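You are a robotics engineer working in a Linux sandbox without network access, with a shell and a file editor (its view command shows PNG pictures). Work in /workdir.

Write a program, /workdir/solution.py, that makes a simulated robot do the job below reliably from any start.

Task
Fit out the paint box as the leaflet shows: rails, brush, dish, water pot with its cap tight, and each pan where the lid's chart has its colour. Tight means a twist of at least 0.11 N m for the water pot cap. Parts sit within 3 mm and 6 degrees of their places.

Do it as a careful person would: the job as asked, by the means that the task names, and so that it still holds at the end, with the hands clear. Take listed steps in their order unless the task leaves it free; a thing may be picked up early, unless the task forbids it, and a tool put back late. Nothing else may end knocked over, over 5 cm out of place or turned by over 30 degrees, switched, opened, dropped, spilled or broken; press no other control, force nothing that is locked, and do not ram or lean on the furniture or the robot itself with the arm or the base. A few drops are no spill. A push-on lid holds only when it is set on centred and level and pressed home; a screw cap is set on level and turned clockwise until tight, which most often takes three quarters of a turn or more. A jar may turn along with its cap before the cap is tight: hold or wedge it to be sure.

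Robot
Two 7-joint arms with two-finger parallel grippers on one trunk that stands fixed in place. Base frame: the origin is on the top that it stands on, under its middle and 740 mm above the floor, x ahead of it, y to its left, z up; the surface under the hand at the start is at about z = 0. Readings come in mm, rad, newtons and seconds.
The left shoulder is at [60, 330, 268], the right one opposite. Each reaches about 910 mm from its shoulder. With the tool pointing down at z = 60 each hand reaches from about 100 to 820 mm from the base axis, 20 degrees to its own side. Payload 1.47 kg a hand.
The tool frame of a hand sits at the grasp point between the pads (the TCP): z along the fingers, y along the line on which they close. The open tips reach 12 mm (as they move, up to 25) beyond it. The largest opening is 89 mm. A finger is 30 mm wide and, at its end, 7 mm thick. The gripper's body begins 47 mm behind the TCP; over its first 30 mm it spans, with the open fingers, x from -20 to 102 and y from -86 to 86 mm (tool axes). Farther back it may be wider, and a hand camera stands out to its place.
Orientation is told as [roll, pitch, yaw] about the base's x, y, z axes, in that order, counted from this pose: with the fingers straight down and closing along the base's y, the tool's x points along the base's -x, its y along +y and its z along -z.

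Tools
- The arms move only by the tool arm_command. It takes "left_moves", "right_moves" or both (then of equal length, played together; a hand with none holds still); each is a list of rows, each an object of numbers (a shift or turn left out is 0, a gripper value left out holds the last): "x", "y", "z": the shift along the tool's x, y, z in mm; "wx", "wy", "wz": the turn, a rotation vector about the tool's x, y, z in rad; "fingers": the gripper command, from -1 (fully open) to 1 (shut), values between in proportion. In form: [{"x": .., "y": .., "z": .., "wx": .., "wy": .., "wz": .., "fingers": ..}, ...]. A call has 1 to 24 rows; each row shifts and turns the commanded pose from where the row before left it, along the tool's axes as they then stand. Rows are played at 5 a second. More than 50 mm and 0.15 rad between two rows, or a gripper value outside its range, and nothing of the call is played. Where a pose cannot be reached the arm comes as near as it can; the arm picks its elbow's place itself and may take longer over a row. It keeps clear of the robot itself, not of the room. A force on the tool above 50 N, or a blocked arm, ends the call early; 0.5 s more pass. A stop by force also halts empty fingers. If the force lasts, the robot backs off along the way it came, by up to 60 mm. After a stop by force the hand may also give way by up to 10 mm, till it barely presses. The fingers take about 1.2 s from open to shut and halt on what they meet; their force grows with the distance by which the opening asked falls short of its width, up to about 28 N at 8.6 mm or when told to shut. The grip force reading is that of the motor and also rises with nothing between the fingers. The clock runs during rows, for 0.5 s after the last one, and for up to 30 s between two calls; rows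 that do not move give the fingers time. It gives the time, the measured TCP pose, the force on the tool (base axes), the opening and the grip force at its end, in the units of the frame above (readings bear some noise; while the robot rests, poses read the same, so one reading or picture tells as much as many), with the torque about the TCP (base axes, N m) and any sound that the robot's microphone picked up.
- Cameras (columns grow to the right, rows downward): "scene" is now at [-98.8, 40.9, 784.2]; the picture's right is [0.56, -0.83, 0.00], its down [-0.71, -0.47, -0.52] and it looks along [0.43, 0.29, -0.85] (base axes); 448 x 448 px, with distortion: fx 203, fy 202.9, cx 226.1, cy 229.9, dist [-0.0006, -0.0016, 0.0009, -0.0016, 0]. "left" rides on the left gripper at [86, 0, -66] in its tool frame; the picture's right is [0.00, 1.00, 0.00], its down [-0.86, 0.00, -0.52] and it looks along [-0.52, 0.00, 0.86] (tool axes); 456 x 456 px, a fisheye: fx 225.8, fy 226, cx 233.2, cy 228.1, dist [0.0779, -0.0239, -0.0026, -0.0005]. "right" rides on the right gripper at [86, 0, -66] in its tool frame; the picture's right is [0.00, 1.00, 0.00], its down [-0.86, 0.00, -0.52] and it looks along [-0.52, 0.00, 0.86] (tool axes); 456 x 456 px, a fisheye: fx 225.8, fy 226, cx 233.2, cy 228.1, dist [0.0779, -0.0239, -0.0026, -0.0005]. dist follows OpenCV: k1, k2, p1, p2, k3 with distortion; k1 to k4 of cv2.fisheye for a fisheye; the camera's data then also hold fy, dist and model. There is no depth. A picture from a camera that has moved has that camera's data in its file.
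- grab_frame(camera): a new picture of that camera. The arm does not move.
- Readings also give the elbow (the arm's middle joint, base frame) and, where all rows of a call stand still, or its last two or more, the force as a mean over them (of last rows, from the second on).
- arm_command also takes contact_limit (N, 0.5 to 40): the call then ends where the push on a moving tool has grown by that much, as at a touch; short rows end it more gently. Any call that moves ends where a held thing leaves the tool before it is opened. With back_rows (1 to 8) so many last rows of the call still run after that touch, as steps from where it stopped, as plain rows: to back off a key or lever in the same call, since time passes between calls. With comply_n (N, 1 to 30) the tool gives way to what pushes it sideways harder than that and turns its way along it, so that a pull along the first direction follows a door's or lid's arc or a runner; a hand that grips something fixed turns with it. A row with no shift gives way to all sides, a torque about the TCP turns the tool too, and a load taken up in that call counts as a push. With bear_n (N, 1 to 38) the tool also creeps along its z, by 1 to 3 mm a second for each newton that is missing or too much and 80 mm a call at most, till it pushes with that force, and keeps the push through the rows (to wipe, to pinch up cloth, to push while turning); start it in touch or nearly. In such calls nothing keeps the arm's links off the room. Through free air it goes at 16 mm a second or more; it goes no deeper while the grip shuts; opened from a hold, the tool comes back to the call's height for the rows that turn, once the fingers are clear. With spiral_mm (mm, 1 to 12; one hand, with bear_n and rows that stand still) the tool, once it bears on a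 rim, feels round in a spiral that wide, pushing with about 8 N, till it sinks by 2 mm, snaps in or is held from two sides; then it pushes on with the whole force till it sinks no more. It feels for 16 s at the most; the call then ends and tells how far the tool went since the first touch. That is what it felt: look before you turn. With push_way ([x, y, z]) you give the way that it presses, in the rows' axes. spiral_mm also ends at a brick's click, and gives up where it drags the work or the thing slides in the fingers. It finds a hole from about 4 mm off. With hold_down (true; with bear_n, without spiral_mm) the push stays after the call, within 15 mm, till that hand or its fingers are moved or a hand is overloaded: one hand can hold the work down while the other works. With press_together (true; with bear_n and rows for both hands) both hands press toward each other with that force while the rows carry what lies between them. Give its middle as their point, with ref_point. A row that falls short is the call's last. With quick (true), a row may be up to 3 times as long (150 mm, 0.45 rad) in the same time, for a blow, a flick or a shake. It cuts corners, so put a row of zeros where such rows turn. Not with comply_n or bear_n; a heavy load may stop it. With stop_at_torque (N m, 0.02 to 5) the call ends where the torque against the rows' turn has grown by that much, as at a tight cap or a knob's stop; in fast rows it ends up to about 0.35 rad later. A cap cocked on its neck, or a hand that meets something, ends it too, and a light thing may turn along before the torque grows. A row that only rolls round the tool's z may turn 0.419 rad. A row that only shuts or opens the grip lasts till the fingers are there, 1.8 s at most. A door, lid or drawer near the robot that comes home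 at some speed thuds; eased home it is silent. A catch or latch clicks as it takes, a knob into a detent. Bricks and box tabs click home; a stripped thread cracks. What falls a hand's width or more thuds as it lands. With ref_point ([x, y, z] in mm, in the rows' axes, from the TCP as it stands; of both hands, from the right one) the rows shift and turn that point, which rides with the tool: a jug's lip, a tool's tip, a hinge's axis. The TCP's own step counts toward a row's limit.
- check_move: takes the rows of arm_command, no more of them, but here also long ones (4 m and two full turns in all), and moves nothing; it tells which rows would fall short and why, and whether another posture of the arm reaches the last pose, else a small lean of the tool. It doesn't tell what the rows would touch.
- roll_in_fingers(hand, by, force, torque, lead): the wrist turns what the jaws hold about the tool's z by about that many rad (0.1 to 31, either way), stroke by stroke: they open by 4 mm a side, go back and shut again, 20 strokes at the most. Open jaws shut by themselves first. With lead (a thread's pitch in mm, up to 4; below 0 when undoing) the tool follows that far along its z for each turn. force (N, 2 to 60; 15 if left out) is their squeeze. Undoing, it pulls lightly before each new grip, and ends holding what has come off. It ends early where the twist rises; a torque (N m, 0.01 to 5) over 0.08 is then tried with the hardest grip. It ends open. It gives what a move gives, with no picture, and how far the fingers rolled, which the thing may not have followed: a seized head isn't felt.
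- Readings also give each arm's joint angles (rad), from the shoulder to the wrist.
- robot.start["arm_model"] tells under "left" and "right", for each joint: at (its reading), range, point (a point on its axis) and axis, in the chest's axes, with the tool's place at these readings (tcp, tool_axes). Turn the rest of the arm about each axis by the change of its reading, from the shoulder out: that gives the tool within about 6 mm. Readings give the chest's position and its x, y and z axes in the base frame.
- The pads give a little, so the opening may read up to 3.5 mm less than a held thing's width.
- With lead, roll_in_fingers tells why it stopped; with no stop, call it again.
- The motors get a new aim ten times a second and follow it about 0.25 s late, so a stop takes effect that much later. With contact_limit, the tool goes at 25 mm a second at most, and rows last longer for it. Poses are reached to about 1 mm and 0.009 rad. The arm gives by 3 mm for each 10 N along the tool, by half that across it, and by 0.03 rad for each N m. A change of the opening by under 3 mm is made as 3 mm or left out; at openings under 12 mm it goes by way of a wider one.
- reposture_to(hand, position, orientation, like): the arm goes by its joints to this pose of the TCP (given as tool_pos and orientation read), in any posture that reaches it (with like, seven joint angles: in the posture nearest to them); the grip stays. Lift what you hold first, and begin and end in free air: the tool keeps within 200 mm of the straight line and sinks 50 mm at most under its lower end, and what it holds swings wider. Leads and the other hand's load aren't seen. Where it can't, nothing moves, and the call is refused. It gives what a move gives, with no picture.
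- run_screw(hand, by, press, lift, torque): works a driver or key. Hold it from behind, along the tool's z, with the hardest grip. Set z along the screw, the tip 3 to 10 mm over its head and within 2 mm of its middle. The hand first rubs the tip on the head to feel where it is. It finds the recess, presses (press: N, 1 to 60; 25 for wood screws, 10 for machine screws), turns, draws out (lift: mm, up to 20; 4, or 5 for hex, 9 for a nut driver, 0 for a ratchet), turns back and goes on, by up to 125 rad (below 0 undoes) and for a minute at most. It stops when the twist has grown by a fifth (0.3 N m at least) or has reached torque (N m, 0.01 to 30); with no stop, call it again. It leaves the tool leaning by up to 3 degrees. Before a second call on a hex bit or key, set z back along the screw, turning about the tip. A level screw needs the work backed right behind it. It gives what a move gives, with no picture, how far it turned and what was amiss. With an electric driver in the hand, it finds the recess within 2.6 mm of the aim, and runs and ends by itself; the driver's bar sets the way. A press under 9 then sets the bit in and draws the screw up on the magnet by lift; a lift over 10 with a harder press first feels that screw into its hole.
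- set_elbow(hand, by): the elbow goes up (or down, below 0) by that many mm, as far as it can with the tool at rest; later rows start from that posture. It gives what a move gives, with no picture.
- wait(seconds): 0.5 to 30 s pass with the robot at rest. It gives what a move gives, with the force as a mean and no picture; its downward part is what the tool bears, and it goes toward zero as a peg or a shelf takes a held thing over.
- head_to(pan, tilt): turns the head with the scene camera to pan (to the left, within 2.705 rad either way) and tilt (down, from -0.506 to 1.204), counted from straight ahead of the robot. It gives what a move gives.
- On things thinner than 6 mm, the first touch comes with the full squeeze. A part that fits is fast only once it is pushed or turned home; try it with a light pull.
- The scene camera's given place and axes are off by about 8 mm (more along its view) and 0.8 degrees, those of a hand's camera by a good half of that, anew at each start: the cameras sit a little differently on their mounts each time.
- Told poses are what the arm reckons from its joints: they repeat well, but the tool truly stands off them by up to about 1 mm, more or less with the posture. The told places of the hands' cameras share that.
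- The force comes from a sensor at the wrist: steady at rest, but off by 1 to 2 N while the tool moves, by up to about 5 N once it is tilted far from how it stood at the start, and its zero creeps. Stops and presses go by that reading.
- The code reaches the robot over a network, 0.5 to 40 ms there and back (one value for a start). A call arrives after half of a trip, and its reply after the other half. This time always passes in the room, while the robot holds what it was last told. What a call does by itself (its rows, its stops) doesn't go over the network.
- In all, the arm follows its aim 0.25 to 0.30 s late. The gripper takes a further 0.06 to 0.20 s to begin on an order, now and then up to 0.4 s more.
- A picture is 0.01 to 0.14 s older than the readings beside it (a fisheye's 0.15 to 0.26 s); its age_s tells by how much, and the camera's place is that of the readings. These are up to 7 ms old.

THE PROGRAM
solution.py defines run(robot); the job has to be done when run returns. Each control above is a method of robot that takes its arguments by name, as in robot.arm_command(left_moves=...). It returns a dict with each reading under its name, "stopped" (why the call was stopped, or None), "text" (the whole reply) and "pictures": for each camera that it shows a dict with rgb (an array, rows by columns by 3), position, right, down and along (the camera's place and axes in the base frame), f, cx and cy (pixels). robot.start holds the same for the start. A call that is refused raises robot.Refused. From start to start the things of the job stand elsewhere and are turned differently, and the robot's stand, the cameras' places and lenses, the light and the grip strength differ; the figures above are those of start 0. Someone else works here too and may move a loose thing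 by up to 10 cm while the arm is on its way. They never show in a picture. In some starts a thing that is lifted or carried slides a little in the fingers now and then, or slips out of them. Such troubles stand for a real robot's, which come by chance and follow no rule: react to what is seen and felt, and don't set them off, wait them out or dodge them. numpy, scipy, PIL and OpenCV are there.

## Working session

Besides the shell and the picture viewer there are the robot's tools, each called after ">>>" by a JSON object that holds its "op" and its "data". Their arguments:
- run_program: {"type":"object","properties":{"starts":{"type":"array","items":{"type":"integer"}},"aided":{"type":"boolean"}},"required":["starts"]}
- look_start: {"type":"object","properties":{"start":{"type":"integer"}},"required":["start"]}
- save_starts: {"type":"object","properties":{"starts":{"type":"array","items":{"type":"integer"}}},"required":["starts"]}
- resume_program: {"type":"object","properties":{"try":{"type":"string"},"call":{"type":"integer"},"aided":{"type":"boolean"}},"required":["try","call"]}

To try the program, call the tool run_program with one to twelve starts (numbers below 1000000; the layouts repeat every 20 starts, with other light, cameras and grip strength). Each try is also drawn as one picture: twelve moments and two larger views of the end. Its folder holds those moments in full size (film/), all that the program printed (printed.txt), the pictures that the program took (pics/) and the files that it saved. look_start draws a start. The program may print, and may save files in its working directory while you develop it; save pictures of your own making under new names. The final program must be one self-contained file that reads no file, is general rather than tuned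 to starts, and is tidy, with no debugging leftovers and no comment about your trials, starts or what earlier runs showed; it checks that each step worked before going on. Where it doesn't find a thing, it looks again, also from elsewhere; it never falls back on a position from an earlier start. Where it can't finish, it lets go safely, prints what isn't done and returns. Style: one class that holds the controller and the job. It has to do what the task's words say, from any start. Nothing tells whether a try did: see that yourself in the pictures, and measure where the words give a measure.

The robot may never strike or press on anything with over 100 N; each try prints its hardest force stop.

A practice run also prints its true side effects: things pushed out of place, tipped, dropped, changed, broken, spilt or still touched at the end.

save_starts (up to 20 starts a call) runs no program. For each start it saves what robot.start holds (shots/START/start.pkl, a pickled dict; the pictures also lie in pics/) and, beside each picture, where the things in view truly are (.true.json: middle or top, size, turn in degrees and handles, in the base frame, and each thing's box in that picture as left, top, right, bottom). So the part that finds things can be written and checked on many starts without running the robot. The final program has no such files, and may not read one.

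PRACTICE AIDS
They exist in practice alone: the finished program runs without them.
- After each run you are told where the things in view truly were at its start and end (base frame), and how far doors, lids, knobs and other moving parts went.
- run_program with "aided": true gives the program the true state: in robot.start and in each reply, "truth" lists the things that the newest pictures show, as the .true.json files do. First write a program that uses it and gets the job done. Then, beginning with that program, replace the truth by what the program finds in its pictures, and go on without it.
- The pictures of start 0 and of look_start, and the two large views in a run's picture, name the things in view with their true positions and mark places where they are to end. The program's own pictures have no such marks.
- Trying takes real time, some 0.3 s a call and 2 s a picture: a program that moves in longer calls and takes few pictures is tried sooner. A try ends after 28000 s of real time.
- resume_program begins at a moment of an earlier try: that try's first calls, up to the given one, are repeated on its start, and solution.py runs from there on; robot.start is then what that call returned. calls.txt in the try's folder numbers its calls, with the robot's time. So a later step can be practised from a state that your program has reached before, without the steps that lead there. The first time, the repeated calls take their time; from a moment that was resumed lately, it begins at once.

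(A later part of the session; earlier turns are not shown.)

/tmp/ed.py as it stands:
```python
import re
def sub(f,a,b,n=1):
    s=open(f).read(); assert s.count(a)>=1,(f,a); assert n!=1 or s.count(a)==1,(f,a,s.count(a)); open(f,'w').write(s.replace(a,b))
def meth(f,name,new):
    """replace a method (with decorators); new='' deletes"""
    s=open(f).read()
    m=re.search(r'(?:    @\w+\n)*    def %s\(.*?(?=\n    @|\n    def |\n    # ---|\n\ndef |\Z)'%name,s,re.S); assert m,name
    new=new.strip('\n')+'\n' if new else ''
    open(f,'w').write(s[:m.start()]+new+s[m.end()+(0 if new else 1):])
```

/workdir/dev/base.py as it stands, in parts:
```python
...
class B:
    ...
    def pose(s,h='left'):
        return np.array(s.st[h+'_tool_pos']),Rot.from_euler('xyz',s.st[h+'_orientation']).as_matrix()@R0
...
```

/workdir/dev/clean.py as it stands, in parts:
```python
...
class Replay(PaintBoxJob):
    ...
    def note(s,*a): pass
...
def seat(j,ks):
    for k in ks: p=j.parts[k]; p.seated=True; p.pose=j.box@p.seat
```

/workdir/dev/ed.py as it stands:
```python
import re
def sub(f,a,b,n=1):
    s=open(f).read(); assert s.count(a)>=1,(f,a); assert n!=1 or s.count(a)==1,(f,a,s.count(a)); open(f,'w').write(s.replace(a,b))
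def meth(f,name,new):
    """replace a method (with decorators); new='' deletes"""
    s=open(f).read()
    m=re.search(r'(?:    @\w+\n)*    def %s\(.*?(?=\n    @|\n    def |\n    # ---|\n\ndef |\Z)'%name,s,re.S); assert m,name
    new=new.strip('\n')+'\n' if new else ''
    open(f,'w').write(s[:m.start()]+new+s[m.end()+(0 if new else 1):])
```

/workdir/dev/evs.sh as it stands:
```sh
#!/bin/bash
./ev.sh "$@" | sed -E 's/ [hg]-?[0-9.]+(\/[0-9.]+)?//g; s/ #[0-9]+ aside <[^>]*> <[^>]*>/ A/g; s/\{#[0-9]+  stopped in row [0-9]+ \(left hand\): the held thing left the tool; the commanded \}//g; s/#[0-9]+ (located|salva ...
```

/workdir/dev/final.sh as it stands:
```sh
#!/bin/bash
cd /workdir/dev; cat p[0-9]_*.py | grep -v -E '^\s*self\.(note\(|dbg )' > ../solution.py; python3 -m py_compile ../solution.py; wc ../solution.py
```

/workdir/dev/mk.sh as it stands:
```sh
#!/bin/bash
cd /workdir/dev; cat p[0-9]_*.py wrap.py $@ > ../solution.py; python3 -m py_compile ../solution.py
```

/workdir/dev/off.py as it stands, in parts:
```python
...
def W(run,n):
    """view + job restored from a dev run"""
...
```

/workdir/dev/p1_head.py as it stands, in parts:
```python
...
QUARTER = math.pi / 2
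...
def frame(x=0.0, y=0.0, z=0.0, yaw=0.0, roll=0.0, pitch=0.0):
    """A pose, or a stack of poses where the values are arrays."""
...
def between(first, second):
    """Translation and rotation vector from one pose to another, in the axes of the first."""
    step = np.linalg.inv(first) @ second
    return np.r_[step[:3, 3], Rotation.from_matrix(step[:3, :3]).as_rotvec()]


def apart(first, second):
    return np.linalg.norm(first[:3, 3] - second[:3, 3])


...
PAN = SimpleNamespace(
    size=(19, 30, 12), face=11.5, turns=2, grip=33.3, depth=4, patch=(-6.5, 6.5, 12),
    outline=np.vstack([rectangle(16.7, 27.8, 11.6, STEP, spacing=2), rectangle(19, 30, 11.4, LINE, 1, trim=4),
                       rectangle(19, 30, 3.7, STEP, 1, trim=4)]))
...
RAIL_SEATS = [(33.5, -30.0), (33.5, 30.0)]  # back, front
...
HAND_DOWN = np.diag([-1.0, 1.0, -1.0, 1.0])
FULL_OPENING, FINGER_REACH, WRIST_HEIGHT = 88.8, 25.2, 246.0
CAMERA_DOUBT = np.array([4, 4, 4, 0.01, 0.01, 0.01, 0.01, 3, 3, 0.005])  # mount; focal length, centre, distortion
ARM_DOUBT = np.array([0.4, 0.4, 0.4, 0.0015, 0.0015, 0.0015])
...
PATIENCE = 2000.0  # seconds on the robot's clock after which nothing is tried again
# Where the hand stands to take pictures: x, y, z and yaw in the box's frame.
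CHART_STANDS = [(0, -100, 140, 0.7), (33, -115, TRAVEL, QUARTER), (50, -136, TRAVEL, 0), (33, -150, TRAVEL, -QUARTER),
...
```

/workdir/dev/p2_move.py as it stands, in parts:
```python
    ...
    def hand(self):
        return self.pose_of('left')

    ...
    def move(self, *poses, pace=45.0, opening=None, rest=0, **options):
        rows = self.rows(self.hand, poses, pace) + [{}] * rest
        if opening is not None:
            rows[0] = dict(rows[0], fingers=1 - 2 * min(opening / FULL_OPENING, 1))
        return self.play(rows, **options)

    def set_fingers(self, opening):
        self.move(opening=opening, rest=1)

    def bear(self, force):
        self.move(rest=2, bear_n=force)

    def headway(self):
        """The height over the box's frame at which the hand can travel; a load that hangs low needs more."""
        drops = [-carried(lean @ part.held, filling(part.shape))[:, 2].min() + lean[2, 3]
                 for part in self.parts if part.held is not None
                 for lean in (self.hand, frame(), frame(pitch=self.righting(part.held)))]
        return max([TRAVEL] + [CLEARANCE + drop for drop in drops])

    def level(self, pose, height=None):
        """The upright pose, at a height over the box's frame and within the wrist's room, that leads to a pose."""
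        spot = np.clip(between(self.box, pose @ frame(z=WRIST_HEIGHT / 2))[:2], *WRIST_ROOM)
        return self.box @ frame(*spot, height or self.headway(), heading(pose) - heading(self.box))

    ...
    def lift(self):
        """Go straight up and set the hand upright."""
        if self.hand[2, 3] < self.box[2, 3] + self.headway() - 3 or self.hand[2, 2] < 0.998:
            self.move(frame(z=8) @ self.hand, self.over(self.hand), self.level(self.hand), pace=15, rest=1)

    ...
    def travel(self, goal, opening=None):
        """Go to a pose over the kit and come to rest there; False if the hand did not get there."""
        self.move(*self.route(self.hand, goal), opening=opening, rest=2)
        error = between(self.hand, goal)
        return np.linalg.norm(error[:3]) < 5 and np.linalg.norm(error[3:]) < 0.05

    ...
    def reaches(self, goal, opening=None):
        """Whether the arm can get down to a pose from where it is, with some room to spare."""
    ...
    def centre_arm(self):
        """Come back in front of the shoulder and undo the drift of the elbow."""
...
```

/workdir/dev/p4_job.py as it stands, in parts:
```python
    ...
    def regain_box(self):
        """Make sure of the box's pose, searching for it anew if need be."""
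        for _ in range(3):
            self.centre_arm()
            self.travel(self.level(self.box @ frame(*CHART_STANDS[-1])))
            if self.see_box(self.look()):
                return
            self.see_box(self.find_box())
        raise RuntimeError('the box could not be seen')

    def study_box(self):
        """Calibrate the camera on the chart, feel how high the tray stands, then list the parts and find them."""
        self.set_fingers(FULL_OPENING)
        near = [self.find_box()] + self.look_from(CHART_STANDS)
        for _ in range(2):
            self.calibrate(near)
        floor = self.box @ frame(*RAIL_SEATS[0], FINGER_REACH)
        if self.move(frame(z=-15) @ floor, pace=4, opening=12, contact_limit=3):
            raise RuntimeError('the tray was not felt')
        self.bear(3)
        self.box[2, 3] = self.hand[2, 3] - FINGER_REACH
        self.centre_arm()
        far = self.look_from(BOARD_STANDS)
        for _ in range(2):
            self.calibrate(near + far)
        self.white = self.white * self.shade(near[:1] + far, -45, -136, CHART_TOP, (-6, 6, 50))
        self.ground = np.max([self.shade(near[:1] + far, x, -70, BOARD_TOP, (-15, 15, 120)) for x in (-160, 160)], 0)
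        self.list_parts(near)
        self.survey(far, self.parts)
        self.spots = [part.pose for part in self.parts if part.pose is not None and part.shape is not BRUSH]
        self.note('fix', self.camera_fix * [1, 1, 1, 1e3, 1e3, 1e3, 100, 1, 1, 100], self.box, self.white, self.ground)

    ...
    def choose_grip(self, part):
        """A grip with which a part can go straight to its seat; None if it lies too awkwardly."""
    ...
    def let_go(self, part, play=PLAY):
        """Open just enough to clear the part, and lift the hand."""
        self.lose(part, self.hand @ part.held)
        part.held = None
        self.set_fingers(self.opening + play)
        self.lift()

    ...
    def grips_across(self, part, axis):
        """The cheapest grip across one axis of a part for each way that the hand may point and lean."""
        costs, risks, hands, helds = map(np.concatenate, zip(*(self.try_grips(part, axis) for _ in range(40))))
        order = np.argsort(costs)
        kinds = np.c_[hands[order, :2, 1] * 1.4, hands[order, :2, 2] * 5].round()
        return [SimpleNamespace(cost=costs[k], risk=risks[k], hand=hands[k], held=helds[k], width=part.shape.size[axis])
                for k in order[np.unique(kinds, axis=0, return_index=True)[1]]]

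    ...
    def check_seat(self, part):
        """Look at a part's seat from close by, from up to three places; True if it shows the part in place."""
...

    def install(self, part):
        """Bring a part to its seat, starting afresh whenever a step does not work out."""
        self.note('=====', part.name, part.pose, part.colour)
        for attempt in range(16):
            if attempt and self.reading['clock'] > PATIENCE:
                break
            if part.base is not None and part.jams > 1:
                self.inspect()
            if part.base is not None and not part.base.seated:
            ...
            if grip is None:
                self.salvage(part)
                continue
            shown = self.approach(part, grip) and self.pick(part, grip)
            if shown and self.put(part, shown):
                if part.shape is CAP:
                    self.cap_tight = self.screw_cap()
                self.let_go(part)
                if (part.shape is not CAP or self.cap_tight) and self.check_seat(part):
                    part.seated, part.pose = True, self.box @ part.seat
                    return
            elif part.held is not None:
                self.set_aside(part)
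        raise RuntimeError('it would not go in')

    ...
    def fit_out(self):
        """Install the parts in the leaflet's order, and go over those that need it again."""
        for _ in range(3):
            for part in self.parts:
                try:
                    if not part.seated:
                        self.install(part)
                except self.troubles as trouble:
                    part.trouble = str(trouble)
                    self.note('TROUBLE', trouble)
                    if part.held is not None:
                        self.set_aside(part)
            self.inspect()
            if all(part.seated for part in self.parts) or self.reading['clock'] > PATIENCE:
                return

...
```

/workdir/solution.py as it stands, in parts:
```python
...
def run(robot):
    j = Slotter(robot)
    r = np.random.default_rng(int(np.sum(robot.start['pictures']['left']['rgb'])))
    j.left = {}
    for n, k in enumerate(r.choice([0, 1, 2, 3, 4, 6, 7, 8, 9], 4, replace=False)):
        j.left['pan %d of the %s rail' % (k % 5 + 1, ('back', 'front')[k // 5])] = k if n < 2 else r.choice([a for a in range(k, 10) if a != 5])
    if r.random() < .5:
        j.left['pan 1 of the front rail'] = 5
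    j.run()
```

```bash
cd /workdir/dev; mkdir -p bak6; cp p[0-9]_*.py bak6/; cp bak5/p1_head.py bak5/p4_job.py .; cat > /tmp/a.py <<'EOF'
from off import *
j,v=W('038_start72',362)
pans=[p for p in j.parts if p.shape is PAN]
for p in pans: p.drags=0
for k,s in [(0,1),(1,2),(2,3),(3,4),(4,5),(5,6),(6,7),(7,8),(8,9)]:
    for i,p in enumerate(pans):
        p.seated=i<k; p.pose=j.box@p.seat if i<k else None
    p=pans[k]; p.pose=j.box@pans[s].seat@frame(roll=.08)
    t=time.time()
    G=[g for a in range(3) for g in j.grips_across(p,a)]
    G.sort(key=lambda g:g.risk)
    print(k,s,round(time.time()-t,1),[(round(g.risk,1),g.width,np.round(between(p.pose,g.hand)[:3]).tolist()) for g in G[:2]])
EOF
python3 - < /tmp/a.py
```

```text
0 1 2.7 [(np.float64(1.3), 19, [-1.0, 2.0, 32.0]), (np.float64(1.4), 19, [1.0, -3.0, 32.0])]
1 2 2.6 [(np.float64(1.1), 19, [-0.0, 0.0, 31.0]), (np.float64(1.3), 19, [-1.0, -2.0, 32.0])]
2 3 2.3 [(np.float64(1.2), 19, [0.0, 1.0, 31.0]), (np.float64(1.2), 19, [0.0, 2.0, 31.0])]
3 4 2.8 [(np.float64(3.4), 19, [1.0, 0.0, 31.0]), (np.float64(3.5), 19, [2.0, 3.0, 31.0])]
4 5 2.4 [(np.float64(1.1), 19, [0.0, 4.0, 31.0]), (np.float64(1.1), 19, [0.0, 9.0, 30.0])]
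5 6 2.8 [(np.float64(1.2), 19, [0.0, 9.0, 30.0]), (np.float64(1.2), 19, [1.0, 6.0, 31.0])]
6 7 2.4 [(np.float64(1.1), 19, [-1.0, 2.0, 31.0]), (np.float64(1.3), 19, [1.0, 10.0, 30.0])]
7 8 2.9 [(np.float64(1.1), 19, [-0.0, 2.0, 31.0]), (np.float64(1.4), 19, [-0.0, 2.0, 31.0])]
8 9 2.3 [(np.float64(3.5), 19, [-0.0, 5.0, 32.0]), (np.float64(3.6), 19, [-1.0, 8.0, 31.0])]
```

```bash
cd /workdir/dev; cat > /tmp/a.py <<'EOF'
from ed import *
f='p4_job.py'
sub(f,'''    def install(self, part):''','''    def fell_home(self, part):
        """Whether a pan has dropped into its own slot, where no grip can take it, and is felt and seen to sit right."""
        seat = self.box @ part.seat
        if part.shape is not PAN or apart(seat, part.pose) > 4 or part.pose[2, 2] < 0.96:
            return False
        tops = [seat @ frame(0, 0, PAN.size[2] + FINGER_REACH, way * QUARTER) for way in part.ways]
        top = next((top for top in tops if self.reaches(top, PROBE_OPENING)), None)
        if top is None or not self.travel(self.level(top)):
            return False
        sunk = abs(self.probe(top)) < 2
        self.lift()
        self.set_fingers(PAN.size[1] + 4)
        return sunk and self.check_seat(part)

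    def install(self, part):''')
sub(f,'''            self.centre_arm()
            grip = self.choose_grip(part)
''','''            self.centre_arm()
            if self.fell_home(part):
                return
            grip = self.choose_grip(part)
''')
sub(f,'''self.check_seat(part):
                    part.seated, part.pose = True, self.box @ part.seat
                    return
''','''self.check_seat(part):
                    return
''')
sub(f,'''                        self.install(part)
''','''                        self.install(part)
                        part.seated, part.pose = True, self.box @ part.seat
''')
sub(f,'''        floor = self.box @ frame(*RAIL_SEATS[0], FINGER_REACH)
        if self.move(frame(z=-15) @ floor, pace=4, opening=12, contact_limit=3):
            raise RuntimeError('the tray was not felt')
        self.bear(3)
        self.box[2, 3] = self.hand[2, 3] - FINGER_REACH
''','''        rise = self.probe(self.box @ frame(*RAIL_SEATS[0], FINGER_REACH))
        if math.isinf(rise):
            raise RuntimeError('the tray was not felt')
        self.box[2, 3] += rise
''')
sub('p2_move.py','''    def headway(self):''','''    def probe(self, pose):
        """Touch down with the fingertips; how far over this pose of the hand they meet something, if at all."""
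        if self.move(frame(z=-15) @ pose, pace=4, opening=PROBE_OPENING, contact_limit=3):
            return -math.inf
        self.bear(3)
        self.note('probed', between(pose, self.hand))
        return self.hand[2, 3] - pose[2, 3]

    def headway(self):''')
sub('p1_head.py','''FULL_OPENING, FINGER_REACH, WRIST_HEIGHT = 88.8, 25.2, 246.0
''','''FULL_OPENING, PROBE_OPENING, FINGER_REACH, WRIST_HEIGHT = 88.8, 12.0, 25.2, 246.0
''')
EOF
python3 - < /tmp/a.py
cat > x_slot.py <<'EOF'

LIMIT = 600
class Slotter(Dev):
    off = None
    def put(self, part, shown):
        to = self.left.pop(part.name, None)
        if to is None:
            return super().put(part, shown)
        pans = [p for p in self.parts if p.shape is PAN]
        own, part.seat, self.off = part.seat, pans[to[0]].seat, to[1]
        ok = super().put(part, shown)
        part.seat, self.off = own, None
        if part.held is not None:
            self.note('DROP', self.hand @ part.held)
            self.let_go(part)
        return False

    def feel_in(self, goal, part):
        if self.off is None:
            return super().feel_in(goal, part)
        self.move(goal @ frame(*self.off), pace=8, rest=2)
        return True

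    def fit_out(self):
        for k in self.todo:
            part = self.parts[k]
            self.install(part)
            part.seated, part.pose = True, self.box @ part.seat


def run(robot):
    j = Slotter(robot)
    import os
    if 'start70' in os.getcwd() or int(np.sum(robot.start['pictures']['left']['rgb'])) % 2:
        j.todo = [1, 2, 8, 9, 10]
        j.left = {'pan 1 of the front rail': (5, None), 'pan 2 of the front rail': (6, None), 'pan 3 of the front rail': (8, None)}
    else:
        j.todo = [0, 2, 3, 4, 5]
        j.left = {'pan 1 of the back rail': (0, None), 'pan 2 of the back rail': (1, (0, -2.5, 6)), 'pan 3 of the back rail': (2, (2.5, 0, 6))}
    j.run()
EOF
./mk.sh x_slot.py
```

```text
(no output)
```

>>> {"op": "run_program", "data": {"starts": [70,71], "aided": true}}

```text
start 70: the program crashed; ended at 370 s after 218 calls; force stops 0; side effects: pan green is still touched; picture: runs/039_start70/film.png
truly, at the start (base frame, mm): pan rail middle [328.0, 630.0, 16.0], turned -90.0 degrees; pan rail middle [328.0, 150.0, 16.0], turned -90.0 degrees; yellow paint pan middle [255.0, 590.0, 15.0], turned -90.0 degrees; orange paint pan middle [190.0, 100.0, 15.0], turned -90.0 degrees; red paint pan middle [190.0, 620.0, 15.0], turned -90.0 degrees; pink paint pan middle [255.0, 130.0, 15.0], turned -90.0 degrees; purple paint pan middle [190.0, 220.0, 15.0], turned -90.0 degrees; blue paint pan middle [255.0, 650.0, 15.0], turned -90.0 degrees; teal paint pan middle [190.0, 160.0, 15.0], turned -90.0 degrees; green paint pan middle [190.0, 560.0, 15.0], turned -90.0 degrees; brown paint pan middle [255.0, 190.0, 15.0], turned -90.0 degrees; black paint pan middle [190.0, 680.0, 15.0], turned -90.0 degrees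; red travel brush middle [400.0, 630.0, 23.0], turned -90.0 degrees; square mixing dish middle [405.0, 75.0, 17.0], turned -90.0 degrees; square water pot middle [405.0, 200.0, 24.0], turned -90.0 degrees; water pot cap middle [405.0, 140.0, 14.0], turned -90.0 degrees
truly, at the end (base frame, mm): pan rail middle [328.0, 630.0, 16.0], turned -90.0 degrees; pan rail middle [199.0, 423.0, 20.0], turned -90.0 degrees; yellow paint pan middle [255.0, 590.0, 15.0], turned -90.0 degrees; orange paint pan middle [190.0, 100.0, 15.0], turned -90.0 degrees; red paint pan middle [190.0, 620.0, 15.0], turned -90.0 degrees; pink paint pan middle [255.0, 130.0, 15.0], turned -90.0 degrees; purple paint pan middle [190.0, 220.0, 15.0], turned -90.0 degrees; blue paint pan middle [255.0, 650.0, 15.0], turned -90.0 degrees; teal paint pan middle [190.0, 160.0, 15.0], turned -90.0 degrees; green paint pan middle [199.0, 450.0, 28.0], turned -90.0 degrees; brown paint pan middle [199.0, 396.0, 29.0], turned -91.0 degrees; red travel brush middle [229.0, 422.0, 33.0], turned -89.0 degrees; square mixing dish middle [405.0, 75.0, 17.0], turned -90.0 degrees; square water pot middle [405.0, 200.0, 24.0], turned -90.0 degrees; water pot cap middle [405.0, 140.0, 14.0], turned -90.0 degrees; paint box middle [229.0, 390.0, 22.0], turned -90.0 degrees
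dev time limit

start 71: the program ran to its end; ended at 352 s after 220 calls; force stops 0; side effects: none; picture: runs/039_start71/film.png
truly, at the start (base frame, mm): pan rail middle [328.0, 630.0, 16.0], turned -90.0 degrees; pan rail middle [328.0, 150.0, 16.0], turned -90.0 degrees; yellow paint pan middle [255.0, 590.0, 15.0], turned -90.0 degrees; orange paint pan middle [190.0, 100.0, 15.0], turned -90.0 degrees; red paint pan middle [190.0, 620.0, 15.0], turned -90.0 degrees; pink paint pan middle [255.0, 130.0, 15.0], turned -90.0 degrees; purple paint pan middle [190.0, 220.0, 15.0], turned -90.0 degrees; blue paint pan middle [255.0, 650.0, 15.0], turned -90.0 degrees; teal paint pan middle [190.0, 160.0, 15.0], turned -90.0 degrees; green paint pan middle [190.0, 560.0, 15.0], turned -90.0 degrees; brown paint pan middle [255.0, 190.0, 15.0], turned -90.0 degrees; black paint pan middle [190.0, 680.0, 15.0], turned -90.0 degrees; red travel brush middle [400.0, 630.0, 23.0], turned -90.0 degrees; square mixing dish middle [405.0, 75.0, 17.0], turned -90.0 degrees; square water pot middle [405.0, 200.0, 24.0], turned -90.0 degrees; water pot cap middle [405.0, 140.0, 14.0], turned -90.0 degrees
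truly, at the end (base frame, mm): pan rail middle [328.0, 630.0, 16.0], turned -90.0 degrees; pan rail middle [198.0, 424.0, 20.0], turned -90.0 degrees; yellow paint pan middle [255.0, 590.0, 15.0], turned -90.0 degrees; orange paint pan middle [190.0, 100.0, 15.0], turned -90.0 degrees; red paint pan middle [190.0, 620.0, 15.0], turned -90.0 degrees; pink paint pan middle [255.0, 130.0, 15.0], turned -90.0 degrees; purple paint pan middle [190.0, 220.0, 15.0], turned -90.0 degrees; blue paint pan middle [255.0, 650.0, 15.0], turned -90.0 degrees; teal paint pan middle [190.0, 160.0, 15.0], turned -90.0 degrees; green paint pan middle [198.0, 424.0, 29.0], turned -91.0 degrees; brown paint pan middle [198.0, 397.0, 29.0], turned -90.0 degrees; black paint pan middle [198.0, 370.0, 29.0], turned -90.0 degrees; red travel brush middle [229.0, 424.0, 33.0], turned -90.0 degrees; square mixing dish middle [405.0, 75.0, 17.0], turned -90.0 degrees; square water pot middle [405.0, 200.0, 24.0], turned -90.0 degrees; water pot cap middle [405.0, 140.0, 14.0], turned -90.0 degrees
truly, parts that move: paint box lid turns from 0 (shut) to 180 (open) degrees: 180 at the start, 180 to 180 on the way, 180 at the end
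Not done: back rail (not begun), pan 1 of the back rail (not begun), pan 2 of the back rail (not begun), pan 3 of the back rail (not begun), pan 4 of the back rail (not begun), pan 5 of the back rail (not begun), pan 4 of the front rail (not begun), pan 5 of the front rail (not begun), dish (not begun), water pot (not begun), cap (not begun)
```

```bash
cd /workdir/dev; ./ev.sh 039 | sed -E 's/#[0-9]+ aside <[^>]*> <[^>]*>/A/g; s/dragged <[^>]*> \[[^]]*\] <[^>]*>/drag/g; s/(salvage [0-9.]+) <[^>]*> <[^>]*>/\1/g; s/located/L/g' | cut -c1-900
```

```text
## 039_start70 218 calls; F (11, 91) hover>0.79 held>0.69 felt<1.7 sits>0.72,<1.3 final(1)>0.00,<0.0
   start: #21 probed (0.6 -0.2 -0.3 | 0.0 0.0 0.2)
   #74 pan 1 frontR: h0.99 g-0.1/0.95 g-0.2/0.82 f(0.2,0.1,-0.9) #91 DROP <198 369 21 89> #107 L 0.51 <199 368 23 90 t8> #113 probed (0.4 -0.4 -0.6 | 0.0 0.0 -0.4) s(0.1,-0.6)0.92
   #117 pan 2 frontR: h0.92 g-0.3/1.00 g-0.9/0.95 f(0.3,0.0,1.7) #133 DROP <198 396 24 89> #147 L 0.41 <198 395 23 91 t6> #153 probed (0.5 -0.5 -0.6 | 0.1 -0.0 -0.1) s(0.6,-0.6)0.78
   #157 pan 3 frontR: h0.94 g-0.1/0.77 g0.0/0.97 f(0.4,0.3,0.3) #173 DROP <198 450 23 90> #188 L 0.47 <199 448 24 -89 t9> #191 salvage 1.36 #195 MISSED #210 L 0.41 <199 448 23 91 t7>
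## 039_start71 220 calls; F (8, 215) hover>0.67 held>0.77 felt<0.4 sits>0.64,<0.8 final(1)>0.00,<0.0
   start: #21 probed (-0.9 1.5 0.0 | 0.2 0.0 0.3)
   #72 pan 1 frontR: h0.99 g-0.2/0.77 g-0.0/0.81 f(0.1,0.0,-0.5) #88 DROP <198 369 22 89> #103 L 0.51 <197 369 23 90 t6> #109 probed (0.1 -0.1 -0.5 | 0.1 0.1 -0.1) s(0.6,-0.2)0.90
   #113 pan 2 frontR: h0.88 g-0.4/0.87 g-0.0/0.88 f(-0.2,0.5,-0.3) #129 DROP <197 395 22 90> #143 L 0.41 <197 395 23 91 t3> #149 probed (0.2 -0.4 -0.5 | -0.1 0.1 0.1) s(-0.6,0.4)0.77
   #153 pan 3 frontR: h0.98 g-0.3/0.97 g0.4/0.95 f(0.0,0.3,-0.4) #169 DROP <198 450 22 89> #184 L 0.46 <198 449 23 91 t3> #187 salvage 1.16 A h0.93 g-0.1/0.95 g0.0/0.98 f(0.2,0.0,-0.7) s(-0.0,-0.0)0.96
```

```bash
cd /workdir/dev; cp p[0-9]_*.py bak6/; ./final.sh; cp ../solution.py clean_v6.txt; cd ..; grep -n -E 'note\(|dbg|open\(|pickle|truth|import ' solution.py; python3 -m pyflakes solution.py 2>&1 | head; awk 'length>125' solution.py; sed -n '/def fell_home/,/def inspect/p' solution.py; sed -n '/def study_box/,/def shade/p' solution.py
```

```text
 1324  9225 73995 ../solution.py
7:import math
8:from types import SimpleNamespace
10:import cv2
11:import numpy as np
12:from scipy.ndimage import gaussian_filter1d
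13:from scipy.spatial.transform import Rotation
python3.13: No module named pyflakes
        turns = (Rotation.from_rotvec(np.outer(yaws, [0, 0, 1])).as_matrix() @ random.choice(flips, count, p=odds / odds.sum())
    def fell_home(self, part):
        """Whether a pan has dropped into its own slot, where no grip can take it, and is felt and seen to sit right."""
        seat = self.box @ part.seat
        if part.shape is not PAN or apart(seat, part.pose) > 4 or part.pose[2, 2] < 0.96:
            return False
        tops = [seat @ frame(0, 0, PAN.size[2] + FINGER_REACH, way * QUARTER) for way in part.ways]
        top = next((top for top in tops if self.reaches(top, PROBE_OPENING)), None)
        if top is None or not self.travel(self.level(top)):
            return False
        sunk = abs(self.probe(top)) < 2
        self.lift()
        self.set_fingers(PAN.size[1] + 4)
        return sunk and self.check_seat(part)

    def install(self, part):
        """Bring a part to its seat, starting afresh whenever a step does not work out."""
        for attempt in range(16):
            if attempt and self.reading['clock'] > PATIENCE:
                break
            if part.base is not None and part.jams > 1:
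                self.inspect()
            if part.base is not None and not part.base.seated:
                raise RuntimeError(f'the {part.base.name} is not in')
            if self.cap_tight and (part.shape is POT or part.shape is CAP):
                raise RuntimeError('the cap is tight, but the pot is not seen to sit right')
            if part.pose is None:
                self.find(part)
            self.centre_arm()
            if self.fell_home(part):
                return
            grip = self.choose_grip(part)
            if grip is None:
                self.salvage(part)
                continue
            shown = self.approach(part, grip) and self.pick(part, grip)
            if shown and self.put(part, shown):
                if part.shape is CAP:
                    self.cap_tight = self.screw_cap()
                self.let_go(part)
                if (part.shape is not CAP or self.cap_tight) and self.check_seat(part):
                    return
            elif part.held is not None:
                self.set_aside(part)
        raise RuntimeError('it would not go in')

    def inspect(self):
    def study_box(self):
        """Calibrate the camera on the chart, feel how high the tray stands, then list the parts and find them."""
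        self.set_fingers(FULL_OPENING)
        near = [self.find_box()] + self.look_from(CHART_STANDS)
        for _ in range(2):
            self.calibrate(near)
        rise = self.probe(self.box @ frame(*RAIL_SEATS[0], FINGER_REACH))
        if math.isinf(rise):
            raise RuntimeError('the tray was not felt')
        self.box[2, 3] += rise
        self.centre_arm()
        far = self.look_from(BOARD_STANDS)
        for _ in range(2):
            self.calibrate(near + far)
        self.white = self.white * self.shade(near[:1] + far, -45, -136, CHART_TOP, (-6, 6, 50))
        self.ground = np.max([self.shade(near[:1] + far, x, -70, BOARD_TOP, (-15, 15, 120)) for x in (-160, 160)], 0)
        self.list_parts(near)
        self.survey(far, self.parts)
        self.spots = [part.pose for part in self.parts if part.pose is not None and part.shape is not BRUSH]

    def shade(self, views, x, y, z, patch):
```

```bash
cd /workdir/dev; cat > /tmp/a.py <<'EOF'
from ed import *
sub('p4_job.py','''        turns = (Rotation.from_rotvec(np.outer(yaws, [0, 0, 1])).as_matrix() @ random.choice(flips, count, p=odds / odds.sum())
''','''        turns = (Rotation.from_rotvec(np.outer(yaws, [0, 0, 1])).as_matrix()
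                 @ random.choice(flips, count, p=odds / odds.sum())
''')
EOF
python3 - < /tmp/a.py; cp p[0-9]_*.py bak6/; ./final.sh; cp ../solution.py clean_v6.txt
```

```text
 1325  9225 74012 ../solution.py
```

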